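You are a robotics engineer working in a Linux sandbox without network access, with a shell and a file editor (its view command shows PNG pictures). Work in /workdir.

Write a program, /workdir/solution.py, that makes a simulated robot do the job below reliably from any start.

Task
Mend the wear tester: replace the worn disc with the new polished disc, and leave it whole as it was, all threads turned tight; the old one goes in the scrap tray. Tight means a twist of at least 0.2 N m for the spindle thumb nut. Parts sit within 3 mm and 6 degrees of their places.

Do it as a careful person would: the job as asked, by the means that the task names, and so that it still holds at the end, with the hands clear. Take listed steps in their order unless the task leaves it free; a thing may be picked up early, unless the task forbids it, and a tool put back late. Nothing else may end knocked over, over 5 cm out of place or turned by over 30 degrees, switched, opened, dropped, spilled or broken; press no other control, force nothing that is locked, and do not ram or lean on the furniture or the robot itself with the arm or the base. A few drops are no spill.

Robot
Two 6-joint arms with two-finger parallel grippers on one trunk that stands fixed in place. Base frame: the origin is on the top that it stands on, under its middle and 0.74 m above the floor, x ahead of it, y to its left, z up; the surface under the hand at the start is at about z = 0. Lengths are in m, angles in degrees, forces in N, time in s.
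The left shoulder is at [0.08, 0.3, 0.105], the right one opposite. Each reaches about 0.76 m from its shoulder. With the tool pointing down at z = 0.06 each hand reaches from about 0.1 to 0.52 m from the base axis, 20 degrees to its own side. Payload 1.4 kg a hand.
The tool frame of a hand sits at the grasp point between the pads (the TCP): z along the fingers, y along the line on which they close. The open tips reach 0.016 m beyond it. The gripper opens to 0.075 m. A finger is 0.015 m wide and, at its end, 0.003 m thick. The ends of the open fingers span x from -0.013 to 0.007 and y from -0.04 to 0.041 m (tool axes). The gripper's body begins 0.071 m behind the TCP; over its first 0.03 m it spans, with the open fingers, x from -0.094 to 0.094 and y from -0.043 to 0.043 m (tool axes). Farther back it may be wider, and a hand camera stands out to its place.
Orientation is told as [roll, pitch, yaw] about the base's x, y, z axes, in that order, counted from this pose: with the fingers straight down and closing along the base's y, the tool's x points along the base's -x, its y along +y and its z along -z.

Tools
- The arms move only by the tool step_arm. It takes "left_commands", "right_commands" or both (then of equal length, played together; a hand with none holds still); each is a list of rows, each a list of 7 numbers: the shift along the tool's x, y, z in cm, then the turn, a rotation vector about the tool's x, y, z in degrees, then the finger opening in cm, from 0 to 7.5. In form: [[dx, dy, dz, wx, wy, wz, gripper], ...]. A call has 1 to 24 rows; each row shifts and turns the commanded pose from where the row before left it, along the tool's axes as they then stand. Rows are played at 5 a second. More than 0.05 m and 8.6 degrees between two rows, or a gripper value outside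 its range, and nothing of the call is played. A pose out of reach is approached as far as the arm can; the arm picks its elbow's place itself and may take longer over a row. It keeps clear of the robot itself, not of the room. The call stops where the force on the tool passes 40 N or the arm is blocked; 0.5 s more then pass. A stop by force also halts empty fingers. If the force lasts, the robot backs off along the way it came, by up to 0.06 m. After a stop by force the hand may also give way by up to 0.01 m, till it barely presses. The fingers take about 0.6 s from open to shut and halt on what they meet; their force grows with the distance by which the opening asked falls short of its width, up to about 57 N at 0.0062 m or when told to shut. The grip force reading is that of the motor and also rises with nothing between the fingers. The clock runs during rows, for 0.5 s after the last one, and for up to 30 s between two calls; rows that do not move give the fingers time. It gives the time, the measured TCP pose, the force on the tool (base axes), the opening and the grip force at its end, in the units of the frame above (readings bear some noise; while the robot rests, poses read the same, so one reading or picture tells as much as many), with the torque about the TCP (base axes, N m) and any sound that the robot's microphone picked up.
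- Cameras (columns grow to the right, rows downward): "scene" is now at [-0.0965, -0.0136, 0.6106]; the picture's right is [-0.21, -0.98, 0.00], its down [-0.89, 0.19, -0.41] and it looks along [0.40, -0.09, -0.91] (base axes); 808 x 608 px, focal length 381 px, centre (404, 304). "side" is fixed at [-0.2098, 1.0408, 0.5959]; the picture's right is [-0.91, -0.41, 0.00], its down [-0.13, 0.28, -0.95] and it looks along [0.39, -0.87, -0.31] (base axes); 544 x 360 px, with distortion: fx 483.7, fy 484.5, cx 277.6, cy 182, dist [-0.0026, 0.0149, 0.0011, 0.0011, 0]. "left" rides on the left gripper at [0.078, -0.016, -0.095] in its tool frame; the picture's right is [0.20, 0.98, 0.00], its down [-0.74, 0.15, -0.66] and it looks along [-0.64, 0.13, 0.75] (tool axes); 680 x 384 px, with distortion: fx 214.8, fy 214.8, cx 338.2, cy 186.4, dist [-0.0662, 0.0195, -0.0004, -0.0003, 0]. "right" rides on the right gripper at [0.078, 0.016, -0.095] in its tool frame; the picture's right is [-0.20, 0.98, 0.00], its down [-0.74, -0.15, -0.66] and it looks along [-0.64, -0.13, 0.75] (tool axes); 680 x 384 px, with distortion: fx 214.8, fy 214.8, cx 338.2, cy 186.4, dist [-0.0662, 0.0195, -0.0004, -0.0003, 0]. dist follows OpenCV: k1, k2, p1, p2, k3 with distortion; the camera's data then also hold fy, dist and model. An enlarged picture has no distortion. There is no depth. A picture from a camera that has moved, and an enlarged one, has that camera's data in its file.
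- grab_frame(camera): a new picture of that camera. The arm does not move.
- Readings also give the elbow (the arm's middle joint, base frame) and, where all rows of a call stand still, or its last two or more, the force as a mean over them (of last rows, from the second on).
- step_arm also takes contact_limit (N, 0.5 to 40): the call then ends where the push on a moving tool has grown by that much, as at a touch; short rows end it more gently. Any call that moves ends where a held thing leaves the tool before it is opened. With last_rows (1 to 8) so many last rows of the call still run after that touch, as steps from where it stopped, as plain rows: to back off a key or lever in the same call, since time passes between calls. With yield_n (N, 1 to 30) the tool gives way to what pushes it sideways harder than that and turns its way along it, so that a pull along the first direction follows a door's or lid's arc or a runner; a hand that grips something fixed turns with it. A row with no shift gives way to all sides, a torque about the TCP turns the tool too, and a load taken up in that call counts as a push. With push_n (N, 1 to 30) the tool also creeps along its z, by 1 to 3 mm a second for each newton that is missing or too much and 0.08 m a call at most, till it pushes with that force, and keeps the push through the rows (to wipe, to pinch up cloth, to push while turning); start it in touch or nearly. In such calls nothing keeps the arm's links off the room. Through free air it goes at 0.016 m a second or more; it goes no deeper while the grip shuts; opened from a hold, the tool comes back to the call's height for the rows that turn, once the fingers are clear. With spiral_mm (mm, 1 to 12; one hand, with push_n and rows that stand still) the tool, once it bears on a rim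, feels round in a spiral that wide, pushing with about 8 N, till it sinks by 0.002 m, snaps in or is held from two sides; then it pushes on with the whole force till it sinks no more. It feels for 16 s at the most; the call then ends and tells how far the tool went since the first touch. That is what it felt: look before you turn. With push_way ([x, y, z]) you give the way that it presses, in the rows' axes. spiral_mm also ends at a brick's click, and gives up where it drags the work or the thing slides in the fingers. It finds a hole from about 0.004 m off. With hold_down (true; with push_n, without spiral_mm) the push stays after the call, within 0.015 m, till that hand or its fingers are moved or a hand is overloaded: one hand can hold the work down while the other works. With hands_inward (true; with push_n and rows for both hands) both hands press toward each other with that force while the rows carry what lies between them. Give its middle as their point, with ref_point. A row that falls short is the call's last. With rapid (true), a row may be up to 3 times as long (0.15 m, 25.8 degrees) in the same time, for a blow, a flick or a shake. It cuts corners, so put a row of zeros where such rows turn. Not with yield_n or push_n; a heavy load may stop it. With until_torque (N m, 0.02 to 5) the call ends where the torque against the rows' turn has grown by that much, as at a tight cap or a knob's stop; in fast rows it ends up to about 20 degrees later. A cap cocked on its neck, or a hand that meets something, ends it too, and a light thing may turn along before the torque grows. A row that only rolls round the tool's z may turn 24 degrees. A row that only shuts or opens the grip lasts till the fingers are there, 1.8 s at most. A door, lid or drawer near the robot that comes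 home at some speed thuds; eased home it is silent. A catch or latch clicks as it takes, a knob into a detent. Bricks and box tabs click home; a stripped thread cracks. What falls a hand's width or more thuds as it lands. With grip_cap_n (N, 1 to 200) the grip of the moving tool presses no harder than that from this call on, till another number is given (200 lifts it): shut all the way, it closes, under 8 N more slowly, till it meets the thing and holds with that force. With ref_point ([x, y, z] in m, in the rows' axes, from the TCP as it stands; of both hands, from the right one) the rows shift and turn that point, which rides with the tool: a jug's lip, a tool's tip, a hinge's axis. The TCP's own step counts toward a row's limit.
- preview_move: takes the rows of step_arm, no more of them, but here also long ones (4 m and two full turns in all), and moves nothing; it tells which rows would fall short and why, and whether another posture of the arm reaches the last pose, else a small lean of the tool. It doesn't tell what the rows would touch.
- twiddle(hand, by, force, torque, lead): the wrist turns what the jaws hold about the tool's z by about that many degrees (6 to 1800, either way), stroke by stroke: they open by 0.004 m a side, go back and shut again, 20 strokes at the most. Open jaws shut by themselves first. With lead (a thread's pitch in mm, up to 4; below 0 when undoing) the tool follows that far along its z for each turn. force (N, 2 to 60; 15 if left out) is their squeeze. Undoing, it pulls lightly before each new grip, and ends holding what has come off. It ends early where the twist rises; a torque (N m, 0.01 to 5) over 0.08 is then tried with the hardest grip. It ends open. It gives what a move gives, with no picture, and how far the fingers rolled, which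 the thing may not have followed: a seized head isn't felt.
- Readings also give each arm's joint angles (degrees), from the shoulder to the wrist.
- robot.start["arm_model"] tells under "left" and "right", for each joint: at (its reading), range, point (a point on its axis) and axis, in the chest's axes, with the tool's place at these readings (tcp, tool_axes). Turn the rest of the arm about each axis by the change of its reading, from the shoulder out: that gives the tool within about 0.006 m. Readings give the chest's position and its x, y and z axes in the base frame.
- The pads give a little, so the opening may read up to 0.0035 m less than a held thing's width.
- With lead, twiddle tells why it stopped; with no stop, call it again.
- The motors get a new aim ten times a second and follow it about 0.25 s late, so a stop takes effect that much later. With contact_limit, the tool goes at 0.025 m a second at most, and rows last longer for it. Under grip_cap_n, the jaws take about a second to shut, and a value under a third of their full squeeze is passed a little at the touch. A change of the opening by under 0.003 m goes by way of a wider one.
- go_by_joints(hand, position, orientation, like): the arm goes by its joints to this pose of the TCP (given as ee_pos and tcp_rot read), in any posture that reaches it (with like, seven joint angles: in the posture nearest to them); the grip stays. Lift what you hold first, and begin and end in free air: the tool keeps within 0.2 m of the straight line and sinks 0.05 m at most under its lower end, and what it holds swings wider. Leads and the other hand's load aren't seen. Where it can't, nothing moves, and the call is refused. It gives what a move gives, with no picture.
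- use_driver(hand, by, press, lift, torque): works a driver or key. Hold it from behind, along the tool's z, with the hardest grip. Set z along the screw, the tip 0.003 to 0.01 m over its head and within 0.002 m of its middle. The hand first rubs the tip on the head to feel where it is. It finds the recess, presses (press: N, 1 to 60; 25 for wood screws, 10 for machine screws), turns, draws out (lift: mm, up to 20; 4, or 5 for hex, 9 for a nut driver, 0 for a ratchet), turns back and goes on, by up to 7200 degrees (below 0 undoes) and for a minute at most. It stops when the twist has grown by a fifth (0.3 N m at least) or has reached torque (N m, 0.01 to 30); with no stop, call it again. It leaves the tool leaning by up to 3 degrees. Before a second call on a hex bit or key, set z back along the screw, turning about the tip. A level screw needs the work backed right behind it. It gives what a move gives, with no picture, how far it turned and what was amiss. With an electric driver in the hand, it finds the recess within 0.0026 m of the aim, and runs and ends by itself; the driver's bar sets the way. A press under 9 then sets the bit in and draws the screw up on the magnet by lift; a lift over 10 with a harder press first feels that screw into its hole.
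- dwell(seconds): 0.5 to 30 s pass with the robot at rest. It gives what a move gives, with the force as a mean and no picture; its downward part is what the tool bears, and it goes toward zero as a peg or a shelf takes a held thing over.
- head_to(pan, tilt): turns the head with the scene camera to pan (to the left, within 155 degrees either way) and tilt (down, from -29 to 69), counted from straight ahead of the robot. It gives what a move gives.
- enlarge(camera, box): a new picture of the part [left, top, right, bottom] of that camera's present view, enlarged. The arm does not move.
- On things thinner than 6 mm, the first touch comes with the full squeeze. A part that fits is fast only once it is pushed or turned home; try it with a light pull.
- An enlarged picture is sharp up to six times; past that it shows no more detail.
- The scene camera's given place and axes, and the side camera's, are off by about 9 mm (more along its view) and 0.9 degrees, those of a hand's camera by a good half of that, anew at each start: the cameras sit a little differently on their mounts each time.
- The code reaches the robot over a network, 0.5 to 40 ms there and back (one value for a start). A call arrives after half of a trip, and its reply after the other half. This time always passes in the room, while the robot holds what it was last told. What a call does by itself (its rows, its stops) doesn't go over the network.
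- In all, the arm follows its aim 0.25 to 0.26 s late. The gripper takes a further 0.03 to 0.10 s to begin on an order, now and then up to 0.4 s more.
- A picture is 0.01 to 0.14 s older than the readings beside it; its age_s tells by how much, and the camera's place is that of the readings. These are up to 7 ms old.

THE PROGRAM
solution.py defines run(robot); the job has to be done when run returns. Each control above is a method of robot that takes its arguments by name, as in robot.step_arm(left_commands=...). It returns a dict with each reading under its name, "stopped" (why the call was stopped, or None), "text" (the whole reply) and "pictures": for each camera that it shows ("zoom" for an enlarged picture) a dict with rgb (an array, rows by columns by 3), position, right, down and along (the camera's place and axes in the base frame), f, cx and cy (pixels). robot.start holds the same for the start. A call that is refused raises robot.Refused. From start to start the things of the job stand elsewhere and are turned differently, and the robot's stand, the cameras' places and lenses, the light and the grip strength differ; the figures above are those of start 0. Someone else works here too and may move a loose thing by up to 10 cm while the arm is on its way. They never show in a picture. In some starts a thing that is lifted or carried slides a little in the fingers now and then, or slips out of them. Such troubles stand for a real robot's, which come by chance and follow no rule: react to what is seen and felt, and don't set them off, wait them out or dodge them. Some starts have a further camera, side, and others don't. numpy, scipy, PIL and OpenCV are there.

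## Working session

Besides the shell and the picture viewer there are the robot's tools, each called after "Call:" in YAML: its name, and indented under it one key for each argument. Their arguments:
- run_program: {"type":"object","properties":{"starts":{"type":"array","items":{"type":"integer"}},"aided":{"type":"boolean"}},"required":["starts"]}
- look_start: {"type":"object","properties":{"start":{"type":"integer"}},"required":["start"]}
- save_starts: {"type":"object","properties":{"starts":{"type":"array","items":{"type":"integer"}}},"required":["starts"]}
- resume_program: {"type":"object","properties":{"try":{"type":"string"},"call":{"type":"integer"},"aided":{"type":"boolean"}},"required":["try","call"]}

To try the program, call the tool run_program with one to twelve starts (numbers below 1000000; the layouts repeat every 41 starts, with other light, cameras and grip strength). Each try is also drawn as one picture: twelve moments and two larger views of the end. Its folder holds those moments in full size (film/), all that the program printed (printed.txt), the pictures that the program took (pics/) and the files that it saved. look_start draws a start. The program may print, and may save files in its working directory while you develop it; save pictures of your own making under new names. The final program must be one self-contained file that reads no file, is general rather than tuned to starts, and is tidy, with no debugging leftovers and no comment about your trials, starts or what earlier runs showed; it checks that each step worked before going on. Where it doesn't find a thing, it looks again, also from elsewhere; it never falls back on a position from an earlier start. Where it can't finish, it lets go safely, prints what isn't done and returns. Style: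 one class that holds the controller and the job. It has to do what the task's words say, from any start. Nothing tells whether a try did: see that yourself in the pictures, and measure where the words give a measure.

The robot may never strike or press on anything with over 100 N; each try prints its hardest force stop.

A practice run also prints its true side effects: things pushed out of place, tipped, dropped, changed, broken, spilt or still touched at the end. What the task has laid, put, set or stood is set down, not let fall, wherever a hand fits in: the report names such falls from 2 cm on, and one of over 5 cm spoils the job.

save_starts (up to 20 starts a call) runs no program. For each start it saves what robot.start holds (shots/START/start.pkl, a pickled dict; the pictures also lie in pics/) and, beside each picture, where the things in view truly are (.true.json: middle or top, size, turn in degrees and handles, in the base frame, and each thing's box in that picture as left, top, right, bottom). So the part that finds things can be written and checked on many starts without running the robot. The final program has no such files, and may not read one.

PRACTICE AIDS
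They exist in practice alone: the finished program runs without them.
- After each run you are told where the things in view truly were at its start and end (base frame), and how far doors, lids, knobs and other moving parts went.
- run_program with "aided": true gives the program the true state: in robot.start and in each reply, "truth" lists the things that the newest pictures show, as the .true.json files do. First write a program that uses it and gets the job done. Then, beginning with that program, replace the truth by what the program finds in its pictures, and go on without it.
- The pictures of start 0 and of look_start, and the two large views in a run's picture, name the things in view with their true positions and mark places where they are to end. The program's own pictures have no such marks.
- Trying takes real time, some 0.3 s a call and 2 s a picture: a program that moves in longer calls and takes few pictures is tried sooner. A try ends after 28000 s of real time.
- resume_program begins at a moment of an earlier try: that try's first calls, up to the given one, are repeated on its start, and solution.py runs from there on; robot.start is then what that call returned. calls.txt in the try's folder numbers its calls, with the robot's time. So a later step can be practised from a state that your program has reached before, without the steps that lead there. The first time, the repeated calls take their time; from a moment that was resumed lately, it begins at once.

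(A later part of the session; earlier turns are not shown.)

```bash
cd /workdir; sed -n 300,632p dev/p7_job.py
```

```text
    def identify(self, name, view, guesses, sigma, search):
        """How a round part lies, by the best fit from these guesses, or None."""
        part = THINGS[name]
        others = self.ground(name) + [self.gripper(hand) for hand in self.hands]
        fits = [(self.fit(view, [(part.solids, T)], others, shift(*middle(part, T)), sigma, search, 1.5 * MM), T)
                for T in guesses]
        fits = [(found.merit, found.motion @ T) for found, T in fits if found.share > 0.5 and found.count > 20]
        return max(fits, key=lambda fit: fit[0])[1] if fits else None

    def resting_poses(self, name, view, pixel):
        """The poses in which a round part that shows at this pixel is borne by the table or a thing."""
        for way in lies(THINGS[name]):
            for level in LEVELS:
                centre = back_project(view, pixel, level - lowest(THINGS[name].solids, way))[0]
                if bears(self.ground(name), centre, level):
                    yield shift(*centre) @ way

    def search(self, name, hand=None):
        """Looks for a round part that may lie anyhow and anywhere, and makes sure of it from close by."""
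        part, wide, last = THINGS[name], self.view_by(hand), self.places[name]
        known = [(THINGS[other].solids, self.where(other)) for other in AS_FOUND if self.root(other) in THINGS]
        hidden = self.hidden(wide, self.standing() if hand and name.endswith('disc') else known, 2 * MM)
        for pixel in sightings(wide, [] if hand else self.first_pictures, hidden, part, last[1][:3, 3])[:4]:
            guesses = list(self.resting_poses(name, wide, pixel))
            if not guesses or min(np.linalg.norm(guesses[0][:3, 3] - each.arm.base) for each in self.hands) > 0.6:
                continue
            view = self.view_by(hand, padded(guesses[0][None, :3, 3], part.width / 2 + 0.03))
            T = self.identify(name, view, guesses, [0.008, 0.008, 0.002, 0.15, 0.15, 0.25], 0.014)
            if T is not None:
                self.enter(name, settled(part, T, self.ground(name)))
                if self.examine(name):
                    return True
                self.places[name] = last
                if hand:
                    break
        return False

    def examine(self, name):
        """Takes a close look at how a loose round part lies; tells whether it is there."""
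        part, centre = THINGS[name], middle(THINGS[name], self.where(name))
        hand = self.right if np.linalg.norm(centre - self.right.arm.base) < 0.5 else self.left
        self.make_way(hand)
        bearing, radius, height = polar(hand.arm, shift(*centre))[:3]
        posts = [self.reachable(hand, from_polar(hand.arm, [bearing, max(radius, 0.17), height + rise, 0, 0, 0]))
                 for rise in np.arange(0.07, 0.2, 0.02)]
        hand.opening = WIDE_OPEN
        self.hover(hand, next((T for T in posts if self.clearance(hand, T, hand_cloud(WIDE_OPEN), self.obstacles(hand))[0]
                               > 0.02), posts[-1]))
        self.look_beside(hand, name, 0.028)
        guesses = [self.where(name)] + [shift(*centre) @ way for way in lies(part)]
        view = self.hand_view(hand, padded(centre[None], part.width / 2 + 0.025))
        T = self.identify(name, view, guesses, [0.01, 0.01, 0.004, 0.15, 0.15, 0.25], 0.022)
        if T is not None:
            self.enter(name, settled(part, T, self.ground(name)))
            self.learn_pose(hand, raised(self.pose(hand), (middle(part, self.where(name)) - middle(part, T))[2]))
        return T is not None

    def spot_on_seat(self, name):
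        """Looks by a hand's camera whether a lost part sits on one of its seats, or is perched above it."""
        last = self.where(name)
        for support in (support for part, support in SEATS if part == name and self.root(support) in THINGS):
            hand = self.left if support == 'tray' else self.right
            home = raised(seat(name, support), self.nut_rise * (name == 'nut'))
            if np.linalg.norm((self.where(support) @ home - last)[:2, 3]) > 0.05:
                continue
            self.make_way(hand)
            self.assign(name, support, home)
            grasp = self.plan_grasp(name, 'table', [hand]).grasp
            over = raised(self.where(name) @ grasp, engagement(name, support) + self.extent(name)[1] + 0.02)
            self.assign(name, 'lost', last)
            hand.opening = WIDE_OPEN
            self.hover_over(hand, support, over)
            for local in (home, raised(seat(name, support), engagement(name, support))):
                self.assign(name, support, local)
                if self.sits(hand, name):
                    return True
            self.assign(name, 'lost', last)
        return False

    def find(self, name):
        """Looks for a thing; where it doesn't show, with the arms elsewhere and by the right hand's camera."""
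        if name in AS_FOUND and self.spot_on_seat(name):
            return
        look = self.spot if THINGS[name].symmetry else self.search
        if look(name):
            return
        if self.right.errors:
            self.make_way(self.right)
        for bearing in (-45, 45, 0, 80):
            self.look_out(self.right, bearing)
            if look(name) or look(name, self.right):
                return
        raise RuntimeError(f'the {name} is nowhere to be seen')

    def look_out(self, hand, bearing):
        self.hover(hand, from_polar(hand.arm, [bearing, 0.2, 0.21, -20, 0, 0]))

    def look_beside(self, hand, name, search):
        """For a part that lies loose on the tester: corrects the hand's pose by the tester."""
        if self.places[name][0] == 'table' and lowest(THINGS[name].solids, self.where(name)) > 0.03:
            self.look_at(hand, 'tester', search)

    def look_at(self, hand, name, search=0.006):
        """Corrects the hand's pose, and the place of a thing on the table, by the hand's camera.
        The thing may be off by search."""
        self.look_beside(hand, name, search)
        root = self.root(name)
        bodies, T, thing = self.bodies(root), self.where(root), THINGS[root]
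        view = self.hand_view(hand, padded(corners_of(bodies), search + 0.002))
        others = self.standing(root) + [self.gripper(hand)] + self.bodies(hand.name)
        if search < 0.01:
            sigma = [0.003, 0.003, 0.002, 0.012, 0.012, 0.02]
        else:
            sigma = [0.01, 0.01, 0.004, 0.02, 0.02, 0.06] if thing.width else [search / 3] * 3 + [0.05] * 3
        if self.astray(root):
            sigma[3:] = 0.05, 0.05, 0.08
        found = self.fit(view, bodies + [TABLE], others, at(turn(z=yaw_of(T)), middle(thing, T) + thing.height / 2 * UP),
                         sigma, search, 1.2 * MM if thing.width else 2.5 * MM)
        if found.share < 0.5 or found.count < 25:
            return False
        seen = found.motion @ T
        if root != 'tester':
            T = settled(thing, seen, self.ground(root)) if self.astray(root) else upright(seen, T[2, 3])
            self.places[root] = ('table', T)
        self.learn_pose(hand, T @ inv(seen) @ self.pose(hand))
        return True

    def look_at_part(self, hand, name, pivot, sigma, search):
        """Where the hand's camera sees a part that is thought to sit on its support, or None."""
        T = self.where(name)
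        bodies = [(THINGS[name].solids, T)]
        view = self.hand_view(hand, padded(corners_of(bodies), search + 0.006))
        others = [body for body in self.standing() if body[0] is not THINGS[name].solids]
        found = self.fit(view, bodies, others + [self.gripper(hand), TABLE], pivot, sigma, search, 1.2 * MM)
        return found.motion @ T if found.share > 0.4 and found.count > 20 else None

    def sits(self, hand, name):
        """Whether the hand's camera sees a part where it is thought to be."""
        T = self.where(name)
        if self.places[name][0] == 'tray':
            return self.look_at_part(hand, name, T, [0.015, 0.015, 0.002, 0.02, 0.02, 0.01], 0.03) is not None
        seen = self.look_at_part(hand, name, T, [0.0007, 0.0007, 0.001, 0.01, 0.01, 0.005], 0.0)
        return seen is not None and abs(seen[2, 3] - T[2, 3]) < 3 * MM and tilt_of(seen) < 5

    def check_seat(self, hand, name):
        """Makes sure that a part sits where it was put."""
        self.look_at(hand, name)
        if not self.sits(hand, name):
            self.lose(name)
        if name == 'bridge':
            self.look_at_pin(hand)

    def look_at_pin(self, hand):
        """Notes how the pin leans in its bush."""
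        bush = self.where('bridge') @ shift(BUSH, 0, 12 * MM)
        seen = self.look_at_part(hand, 'pin', bush, [0.0002, 0.0002, 0.0002, 0.02, 0.02, 0.2], 0.005)
        self.pin_known = seen is not None
        if self.pin_known:
            self.places['pin'] = ('bridge', inv(self.where('bridge')) @ seen)

    def look_at_load(self, hand):
        """Corrects how the held part sits in the fingers."""
        name = hand.holds
        T = self.where(name)
        bodies = [(THINGS[name].solids, T)]
        others = [body for body in self.bodies(hand.name) if body[0] is not THINGS[name].solids]
        view = self.hand_view(hand, padded(corners_of(bodies), 0.008))
        pivot = self.pose(hand)
        found = self.fit(view, bodies, others + self.standing() + [self.gripper(hand), TABLE], pivot,
                         [0.002, 0.0007, 0.002, 0.01, 0.04, 0.01], 0.005, 1.2 * MM)
        if found.share > 0.45 and found.count > 20:
            self.places[name] = (hand.name, inv(pivot) @ found.motion @ T)

    # ------------------------------------------------------------ planning

    def room(self, hand, T):
        return posture(hand.arm, self.as_read(hand, T)).room

    def reachable(self, hand, T, room=3.5):
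        """T, leaning outward as far as it takes to be within reach."""
        q = polar(hand.arm, T)
        choices = (from_polar(hand.arm, q - (0, 0, 0, lean, 0, 0)) for lean in np.arange(0, 45, 1.5))
        return next((choice for choice in choices if self.room(hand, choice) > room), T)

    def clearance(self, hand, T, cloud, bodies):
        """The room that the forearm and a cloud on the tool have to known things and the robot, and to strays."""
        points, own = carry(T, cloud), self.links(hand, self.as_read(hand, T))
        other = self.left if hand is self.right else self.right
        others = [(a, b, radius + 0.025) for a, b, radius in self.links(other, other.read)] + [POLE]
        forearm = np.linspace(*own[2][:2], 6) + hand.offset
        gaps = [distance_to_segment(points, a, b).min() - radius for a, b, radius in own[:2] + others]
        gaps += [distance_to_segment(forearm, a, b).min() - radius - own[2][2] for a, b, radius in others]
        distances = distance_to_bodies(np.vstack([forearm, points]), bodies)
        gaps += [distances[:6].min() - own[2][2], distances[6:].min(), points[:, 2].min()]
        return min(gaps), cell_values(self.stray, points).min()

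    def obstacles(self, hand, but=None):
        bodies = [(THINGS[name].solids, self.where(name)) for name in self.places
                  if but not in (name, self.places[name][0]) and self.root(name) in THINGS]
        return bodies + [self.gripper(other) for other in self.hands if other is not hand]

    def best_stance(self, hand, name, place, grip, spins, rise):
        """The best of the turns about a part's axis for the tool to work there and rise: (merit, tool pose)."""
        cloud = hand_cloud(min(THINGS[name].width + 2 * FINGER_ROOM, WIDE_OPEN))
        cloud, bodies = cloud[cloud[:, 2] < -12 * MM], self.obstacles(hand, name)
        best = (-np.inf, None)
        for spin in spins:
            T = place @ turn(z=spin) @ grip
            room = min(self.room(hand, T), self.room(hand, raised(T, rise)))
            merit = 0.3 * min(room, 12) - (polar(hand.arm, T)[5] / 80) ** 2
            if merit + 5 > best[0]:
                known, stray = self.clearance(hand, T, cloud, bodies)
                merit += 0.2 * min(known, 20 * MM) / MM + min(stray, 0.02) / 0.02 - 20 * (room < 1 or known < 3 * MM)
                best = max(best, (merit, T), key=lambda stance: stance[0])
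        return best

    def spins(self, name, support):
        """The turns about its axis that a part may have on a support."""
        return np.arange(0, 360, THINGS[name].symmetry if THINGS[name].symmetry and support == 'tester' else 10)

    def plan_grasp(self, name, target, hands):
        """The hand, and the tool's pose on a part, that suit both where it lies and where it is to go."""
        part, support, plans = THINGS[name], self.places[name][0], []
        tips = part.tips if support in THINGS else max(part.tips, 0.8 * MM)
        place = upright(self.where(name), self.where(name)[2, 3])
        for hand in hands:
            for rank, lean in enumerate(part.leans):
                for flip in (0, 180) if name == 'bridge' else (0,):
                    grip = grip_on(part, lean, tips)
                    if name == 'bridge':  # the pin has to rise between the gripper's body and its camera
                        grip = shift(BUSH) @ turn(z=flip) @ shift(0.02 + 0.09 * np.tan(lean * DEG)) @ grip
                    merit, T = self.best_stance(hand, name, place, grip, np.arange(0, 360, part.symmetry or 10),
                                                engagement(name, support) + 0.008)
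                    if target != 'table':
                        merit = min(merit, self.stance_on(hand, name, target, grip)[0])
                    plans.append(NS(merit=merit - 0.15 * rank + 2 * (hand is hands[0]), hand=hand, width=part.width,
                                    grasp=inv(self.where(name)) @ T, way=UP, opening=part.width + 2 * FINGER_ROOM))
        return max(plans, key=lambda plan: plan.merit)

    def plan_rescue(self, name):
        """A grasp on a round part that lies awkwardly; best one by which it can be stood upright."""
        part, T = THINGS[name], self.where(name)
        own = carry(T, surface_points(part.solids, 8 * MM))
        best = NS(merit=-np.inf)
        for hand in self.hands:
            bodies = self.obstacles(hand, name)
            for tool, width in grips_around(part, T):
                way = -tool[:3, 2]
                path = [shift(*way * back) @ tool for back in (0.0, 0.02, 0.04, 0.06)]
                room = min(self.room(hand, pose) for pose in path)
                tilt = resting_grip(part, inv(tool) @ T)[1]
                merit = (0.3 * min(room, 10) - 2 * (hand is self.left) - abs(wrap(tilt, 90)) / 10 - 5 * round(tilt / 90)
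                         - (polar(hand.arm, tool)[5] / 100) ** 2 + way[2])
                if room < 1 or merit + 7 < best.merit:
                    continue
                opening = min(width + 2 * FINGER_ROOM, WIDE_OPEN)
                gaps = [self.clearance(hand, raised(pose, 4 * MM), hand_cloud(opening), bodies) for pose in path]
                known, stray = np.min(gaps, 0)
                scrape = min(distance_to_bodies(own + way * back, bodies).min() for back in (0.01, 0.02, 0.04))
                merit += min(known, 4 * MM) / MM + min(scrape, 0) / MM + 3 * min(stray, 0.02) / 0.02 - 10 * (known < MM)
                if merit > best.merit:
                    best = NS(merit=merit, hand=hand, grasp=inv(T) @ tool, width=width, way=way, opening=opening)
        if best.merit < -25:
            raise RuntimeError(f'the {name} is out of reach')
        return best

    def stance_on(self, hand, name, target, grip):
        return self.best_stance(hand, name, self.where(target) @ seat(name, target), grip, self.spins(name, target),
                                engagement(name, target) + 0.008)

    def parking(self, hand, name, grip, steep):
        """A tool pose that sets the held part down on bare table, clear of everything, handy for the right arm."""
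        part, base = THINGS[name], self.right.arm.base
        under = distance_to_bodies((GRID + 0.003 * UP).reshape(-1, 3), self.standing()).reshape(self.table.shape)
        free = distance_transform_edt((self.table > 0) & (under > 0.005)) * CELL
        spine = np.outer(np.linspace(-1, 1, 7), (part.outline[1] - part.outline[3], 0, 0))
        heading = yaw_of(grip @ FINGERS_DOWN)
        spots = []
        for bearing in np.arange(-110, 111, 5):
            for radius in np.arange(0.19, 0.39, 0.015):
                for roll in (0, -30, 30, -60, 60) if part.symmetry == 360 else (0,):
                    place = shift(*base) @ turn(z=bearing) @ shift(radius) @ turn(z=roll - heading)
                    margin = cell_values(free, carry(place, spine)).min() - part.outline[3]
                    far = np.linalg.norm(place[:2, 3] - self.where('tester')[:2, 3])
                    if margin > 0.012 and np.linalg.norm(place[:3, 3] - hand.arm.base) < 0.5:
                        merit = min(margin, 0.055) / 0.012 - far / 0.25 - abs(radius - 0.27) / 0.15 - abs(roll) / 150
                        spots.append((merit, place))
        spins = [0] if part.symmetry else range(0, 360, 30) if steep or hand is self.left else (0, -30, 30)
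        stances = [(merit + stance[0], stance[1]) for merit, place in sorted(spots, key=lambda spot: -spot[0])[:40]
                   for stance in [self.best_stance(hand, name, place, grip, spins, 0.03)]]
        if not stances:
            raise RuntimeError(f'there is no free place for the {name}')
        return max(stances, key=lambda stance: stance[0])[1]

    def travel(self, hand, goal):
        """Goes to a pose in free air by the lowest and shortest way that is clear."""
        cloud = hand_cloud(round(max(hand.gap, hand.opening), 2))
        if hand.holds:
            cloud = np.vstack([cloud] + [carry(inv(self.pose(hand)) @ T, surface_points(solids, 0.012))
                                         for solids, T in self.bodies(hand.name)])
        bodies = self.obstacles(hand)
        start, end = polar(hand.arm, self.pose(hand)), polar(hand.arm, goal)
        best = (-np.inf, None)
        for inward in (0.0, 0.05, 0.1, 0.16):
            for lift in (0.0, 0.03, 0.06, 0.1, 0.15):
                height = min(max(start[2], end[2]) + lift, max(start[2], end[2], 0.25))
                radius = max(max(start[1], end[1]) - inward, 0.18)
                corners = [start, np.r_[start[:2], height, start[3:]], np.r_[start[0], min(start[1], radius), height, start[3:]],
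                           np.r_[end[0], min(end[1], radius), height, end[3:]], np.r_[end[:2], height, end[3:]], end]
                cost = lift / 0.1 + inward / 0.1
                if 12 - cost < best[0]:
                    continue
                path = [self.reachable(hand, from_polar(hand.arm, a + (b - a) * k / n)) for a, b in zip(corners, corners[1:])
                        for n in [int(np.ceil(np.linalg.norm((b - a) / (6, 0.025, 0.025, 6, 6, 6))))] for k in range(1, n + 1)]
                gaps = np.array([self.clearance(hand, T, cloud, bodies) for T in path or [goal]])
                ends = np.minimum(gaps[0], gaps[-1])
                known, stray = np.minimum(gaps.min(0) - np.minimum(ends, (0.025, 0.015)), 0)
                merit = 12 + known / (2 * MM) + stray / 0.015 - cost
                best = max(best, (merit, path or [goal]), key=lambda way: way[0])
        hand.trim = hand.trim * 0
        self.move(hand, best[1], 0.03)

    # ------------------------------------------------------------ handling parts

    def hover(self, hand, goal):
        self.expect_error(hand, goal)
        self.travel(hand, self.reachable(hand, goal))

    def hover_over(self, hand, name, goal):
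        """Brings the tool to a pose over a thing and makes sure that the thing is there."""
        self.hover(hand, goal)
        if not self.look_at(hand, name, 0.028):
            self.lose(self.root(name))
```

```bash
cd /workdir; cat dev/tplan.py dev/tu.py dev/tv.py dev/sf.py; ls runs | tail -30; ls dev
```

```text
# offline planning check on the saved starts
import sys,pickle,time
from prog import *
from geo import S,truth
def pv(h,T): return str(np.round(polar(h.arm,T)*(1,1e3,1e3,1,1,1)).astype(int)[[0,1,3,5]]).replace('  ',' ')
def mk(s):
    d=pickle.load(open(f'/workdir/shots/{s}/start.pkl','rb')); T=truth(s)
    j=WearTesterRepair(NS(start=d)); j.picture=lambda c,b=None:d['pictures'][c]
    for n,tn in(('tester','worn disc'),('tray','scrap tray'),('stand','disc stand')): j.places[n]=('table',shift(*T[tn]['centre'][:2])@turn(z=T[tn]['yaw']))
    j.survey(); return j
if __name__=='__main__':
  for s in ([int(a) for a in sys.argv[1:]] or S):
    t0=time.time(); j=mk(s); out=f'{s}:'
    for n,t in STEPS:
        j.right.read=from_polar(j.right.arm,[-40,.2,.21,-20,0,0])
        p=j.plan_grasp(n,t,[j.left,j.right] if t=='tray' else [j.right]); m,h,grip=p.merit-2,p.hand,p.grasp; G=j.where(n)@grip; out+=f' {n[:3]}{h.name[0] if n=="worn disc" else ""} {m:.1f}'+(pv(h,G) if m<6 or n=='worn disc' else '')
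        if t=='table':
            j.places[n]=(h.name,inv(grip)); P=j.parking(h,n,grip,tilt_of(grip)<152); j.assign(n,'table',P@inv(grip)); out+='P%d,%d'%tuple(polar(h.arm,P)[:2]*(1,1e3))
        else: j.assign(n,t,seat(n,t))
    print(out,'%.0fs'%(time.time()-t0),flush=True)
from tplan import *
rng=np.random.default_rng(0)
W,N,D,WA=THINGS['weight'],THINGS['nut'],THINGS['new disc'],THINGS['washer']
for part,n in((W,'w'),(N,'n')):
  for t in (3,25,85,97,175):
    T=shift(.3,0,.03)@turn(z=40)@turn(y=t); T=raised(T,-lowest(part.solids,T)+.003); S_=settled(part,T); print(n,t,'->',round(tilt_of(S_),1),round(lowest(part.solids,S_)*1e3,1),np.round((middle(part,S_)-middle(part,T))*1e3,1))
for part,n in((W,'w'),(N,'n')):
  for a in (0,20,38,50,70,90,128,142,160,180):
    held=inv(turn(y=-a)@FINGERS_DOWN@shift(z=-.01))
    g,t=resting_grip(part,held); P=g@held; print(n,a,'tool lean',round(180-tilt_of(g),1),'tilt',round(t,1),'part tilt',round(tilt_of(P),1),'low',round(lowest(part.solids,P)*1e3,1),np.round(middle(part,P)*1e3,1))
for n,part in THINGS.items():
    if part.width:
        g=grip_on(part,part.leans[0],part.tips); X=inv(g)@shift(.001,.002,0)@turn(x=3,z=4); c=centred(X,part,part.width); print(n,np.round(difference(c,inv(g))*([1e3]*3+[1/DEG]*3),1))
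j=mk(1); j.right.read=from_polar(j.right.arm,[-40,.2,.21,-20,0,0])
for n in('weight','bridge','nut','washer'): j.assign(n,'table',shift(-.1,-.6-.05*len(n),0))
Tt=j.where('tester')
for n,tilt in(('weight',90),('nut',90),('nut',180),('washer',90),('washer',0),('new disc',0)):
  part=THINGS[n]; old=j.places[n]
  for where,P,z in(('table',shift(.25,-.45),0),('deck',Tt@shift(.052,-.03),.044)):
    out=''
    for yaw in (0,45,90,135,180,270):
        T=turn(z=yaw)@turn(y=tilt)@shift(z=-part.height/2); T=shift(*P[:2,3],z-lowest(part.solids,T))@T; j.assign(n,'table',T); t0=time.time()
        try: p=j.plan_rescue(n); out+=f' | {p.merit:.1f}{p.hand.name[0]} w{p.width*1e3:.0f} t{resting_grip(part,inv(p.grasp))[1]:.0f} l{180-tilt_of(T@p.grasp):.0f} {time.time()-t0:.1f}s'
        except RuntimeError as e: out+=' | none'
    print(n,tilt,where,out)
  j.places[n]=old
from prog import *
import pickle,sys
def load(f):
    j=WearTesterRepair.__new__(WearTesterRepair); st,k=pickle.load(open('/workdir/runs/'+f,'rb')); vars(j).update(st); return j
def pv(h,T): return np.round(polar(h.arm,T)*(1,1e3,1e3,1,1,1)).astype(int)
if __name__=='__main__':
  for n in (285,288,291,294):
    j=load(f'022_start15/state_{n}.pkl'); h=j.right
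    print(pv(h,h.read),pv(h,j.pose(h)),posture(h.arm,h.read).room,posture(h.arm,h.read).roll)
    grip,tilt=resting_grip(THINGS['nut'],j.places['nut'][1]); g=j.parking(h,'nut',grip,True); print('  goal',pv(h,g),j.room(h,g),j.room(h,raised(g,.04)))
    def mv(hand,goals,*a,**k): print('  ',[(list(map(int,pv(h,T)[1:])),round(j.room(h,T))) for T in goals][:9])
    j.move=mv; j.hover(h,raised(g,.04))
  print(h.arm)
# show fits: sf.py run fitno... [-c cols] [-s scale]
import os,sys,pickle,json,glob
sys.path.insert(0,'/workdir/dev')
from prog import *
from PIL import Image
def loadpic(f):
    d=json.load(open(f[:-4]+'.json')); d['rgb']=np.array(Image.open(f).convert('RGB')); return d
def rundir(r): return f'/workdir/runs/{r}'
def fits(r): return pickle.load(open(rundir(r)+'/fits.pkl','rb'))
def bod(L,who=''): return [((TABLE[0] if n=='TABLE' else THINGS[n].solids) if isinstance(n,str) else finger_solids(n)+GRIPPER_BODY+(BACKDROP if who=='calibrate' else []),T) for n,T in L]
def picfile(r,call):
    calls=[int(l.split()[0]) for l in open(rundir(r)+'/calls.txt') if 'grab_frame' in l or 'enlarge' in l]
    files=sorted((f for f in glob.glob(rundir(r)+'/pics/*.png') if int(os.path.basename(f).split('_')[0])>0),key=lambda f:int(os.path.basename(f).split('_')[0]))
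    return files[calls[len(calls)-len(files):].index(call)]
def viewof(r,f): return make_view(loadpic(picfile(r,f['pic'][0])),f['pose'])
def overlay(view,bodies,others=[],k=1,spacing=1.5*MM):
    im=cv2.resize(view.rgb.astype('uint8'),None,fx=k,fy=k,interpolation=cv2.INTER_CUBIC)
    e=visible_edges(view,bodies,others,spacing)
    if len(e.pixels):
      o,s=match_edges(view,e,4)
      for p,oo,ss in zip(e.pixels,o,s):
        u=((p+.5)*k-.5).round().astype(int)
        cv2.circle(im,tuple(map(int,u)),1,(0,255,0) if ss>0 and abs(oo)<1.5 else (255,0,255),-1)
    return im
def save(ims,cols=2,f='/workdir/dev/m.png',scale=1):
    ims=[cv2.resize(i,None,fx=384/608,fy=384/608,interpolation=cv2.INTER_AREA) if i.shape[0]==608 else i for i in ims]
    h=max(i.shape[0] for i in ims);w=max(i.shape[1] for i in ims)
    W=np.zeros((h*((len(ims)+cols-1)//cols),w*cols,3),'uint8')
    for k,i in enumerate(ims): W[k//cols*h:k//cols*h+i.shape[0],k%cols*w:k%cols*w+i.shape[1]]=i
    if scale!=1: W=cv2.resize(W,None,fx=scale,fy=scale,interpolation=cv2.INTER_AREA)
    Image.fromarray(W).save(f)
def show(r,k,dots=True):
    f=fits(r)[k]; v=viewof(r,f)
    im=overlay(v,[(s,f['motion']@T) for s,T in bod(f['bodies'],f['who'])],bod(f['others']),spacing=max(f['spacing'],2*MM)) if dots else v.rgb.astype('uint8')
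    cv2.putText(im,f'{r} fit{k} {f["who"]}',(4,16),0,.55,(255,255,0),2); return im
if __name__=='__main__':
    if os.path.exists('/workdir/dev/m.png'): os.remove('/workdir/dev/m.png')
    a=sys.argv[1:]; cols,scale=3,.72
    if '-c' in a: i=a.index('-c'); cols=int(a[i+1]); del a[i:i+2]
    if '-s' in a: i=a.index('-s'); scale=float(a[i+1]); del a[i:i+2]
    save([show(a[0],abs(int(k)),not k.startswith('-')) for k in a[1:]],cols,scale=scale)
018_start9
019_start9
020_start1
020_start10
020_start23
020_start6
021_start1
021_start11
021_start12
021_start13
021_start15
021_start2
021_start23
021_start39
021_start4
021_start5
021_start6
021_start7
022_start1
022_start12
022_start15
022_start16
022_start17
022_start18
022_start19
022_start23
022_start3
022_start7
022_start8
023_start12
G.pkl
GF.pkl
GF2.pkl
all0.png
all1.png
ba.py
ba0.py
bak
build.sh
chk.py
e1.py
e2.py
e3.py
e_big.py
ed.py
fing0.py
fing1.py
geo.py
hook.py
kin.py
layouts.json
lg.sh
load.py
m.png
mk.sh
mo.py
mosaic.py
p1_math.py
p2_shapes.py
p3_vision.py
p4_things.py
p5_arms.py
p6_table.py
p7_job.py
prog.py
refit.py
sf.py
t1.py
t10.py
t11.py
t12.py
t13.py
t14.py
t2.py
t3.py
t4.py
t5.py
t6.py
t7.py
t8.py
t9.py
tplan.py
tu.py
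tv.py
tw.py
tx.py
vis0.py
x_nut.py
x_nut2.py
x_prev.py
x_sp.py
```

```bash
cd /workdir; cat runs/02[12]_*/log.txt | grep ' look_at_part ' | awk '{n=$4; if ($4 ~ /worn|new/) n=$4$5; for(i=1;i<=NF;i++) if($i=="share") print n, $(i+1), $(i+3)}' | sort -k1,1 -k2,2n | awk '{a[$1]=a[$1]" "$2"/"$3} END{for(k in a) print k, substr(a[k],1,200)}'; cp -r dev/p?_*.py dev/hook.py /tmp/ 2>/dev/null; mkdir -p dev/bak22; cp dev/p?_*.py dev/hook.py dev/bak22/
```

```text
['washer']  0.84/115 0.85/116 0.86/117 0.86/118 0.86/118 0.86/118 0.86/119 0.87/119 0.87/119 0.88/119 0.88/120 0.88/121 0.92/124 0.93/125
['worndisc']  0.63/156 0.83/204 0.84/212 0.87/181 0.91/221
['nut']  0.22/30 0.23/32 0.24/33 0.25/34 0.26/36 0.28/39 0.52/74 0.53/75 0.54/75 0.54/76 0.55/78 0.58/81 0.59/85 0.60/81 0.60/85 0.61/87 0.63/86 0.67/95
['bridge']  0.11/31 0.13/31 0.49/118 0.68/158 0.69/157 0.70/155 0.70/160 0.72/160 0.72/164 0.72/170 0.90/216 0.90/219 0.90/230 0.90/256 0.91/241 0.92/207 0.93/224 0.94/240 0.94/245
['weight']  0.79/168 0.79/170 0.83/179 0.84/179 0.84/181 0.85/181 0.87/186 0.87/188 0.88/186 0.88/189
['pin']  0.62/95 0.64/92 0.66/101 0.66/98 0.66/98 0.68/103 0.70/101 0.74/112 0.77/114
['newdisc']  0.67/165 0.69/169 0.72/176 0.75/182 0.82/150 0.82/199 0.83/203 0.83/204 0.84/193 0.84/205 0.84/206 0.84/207 0.87/219 0.88/196
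```

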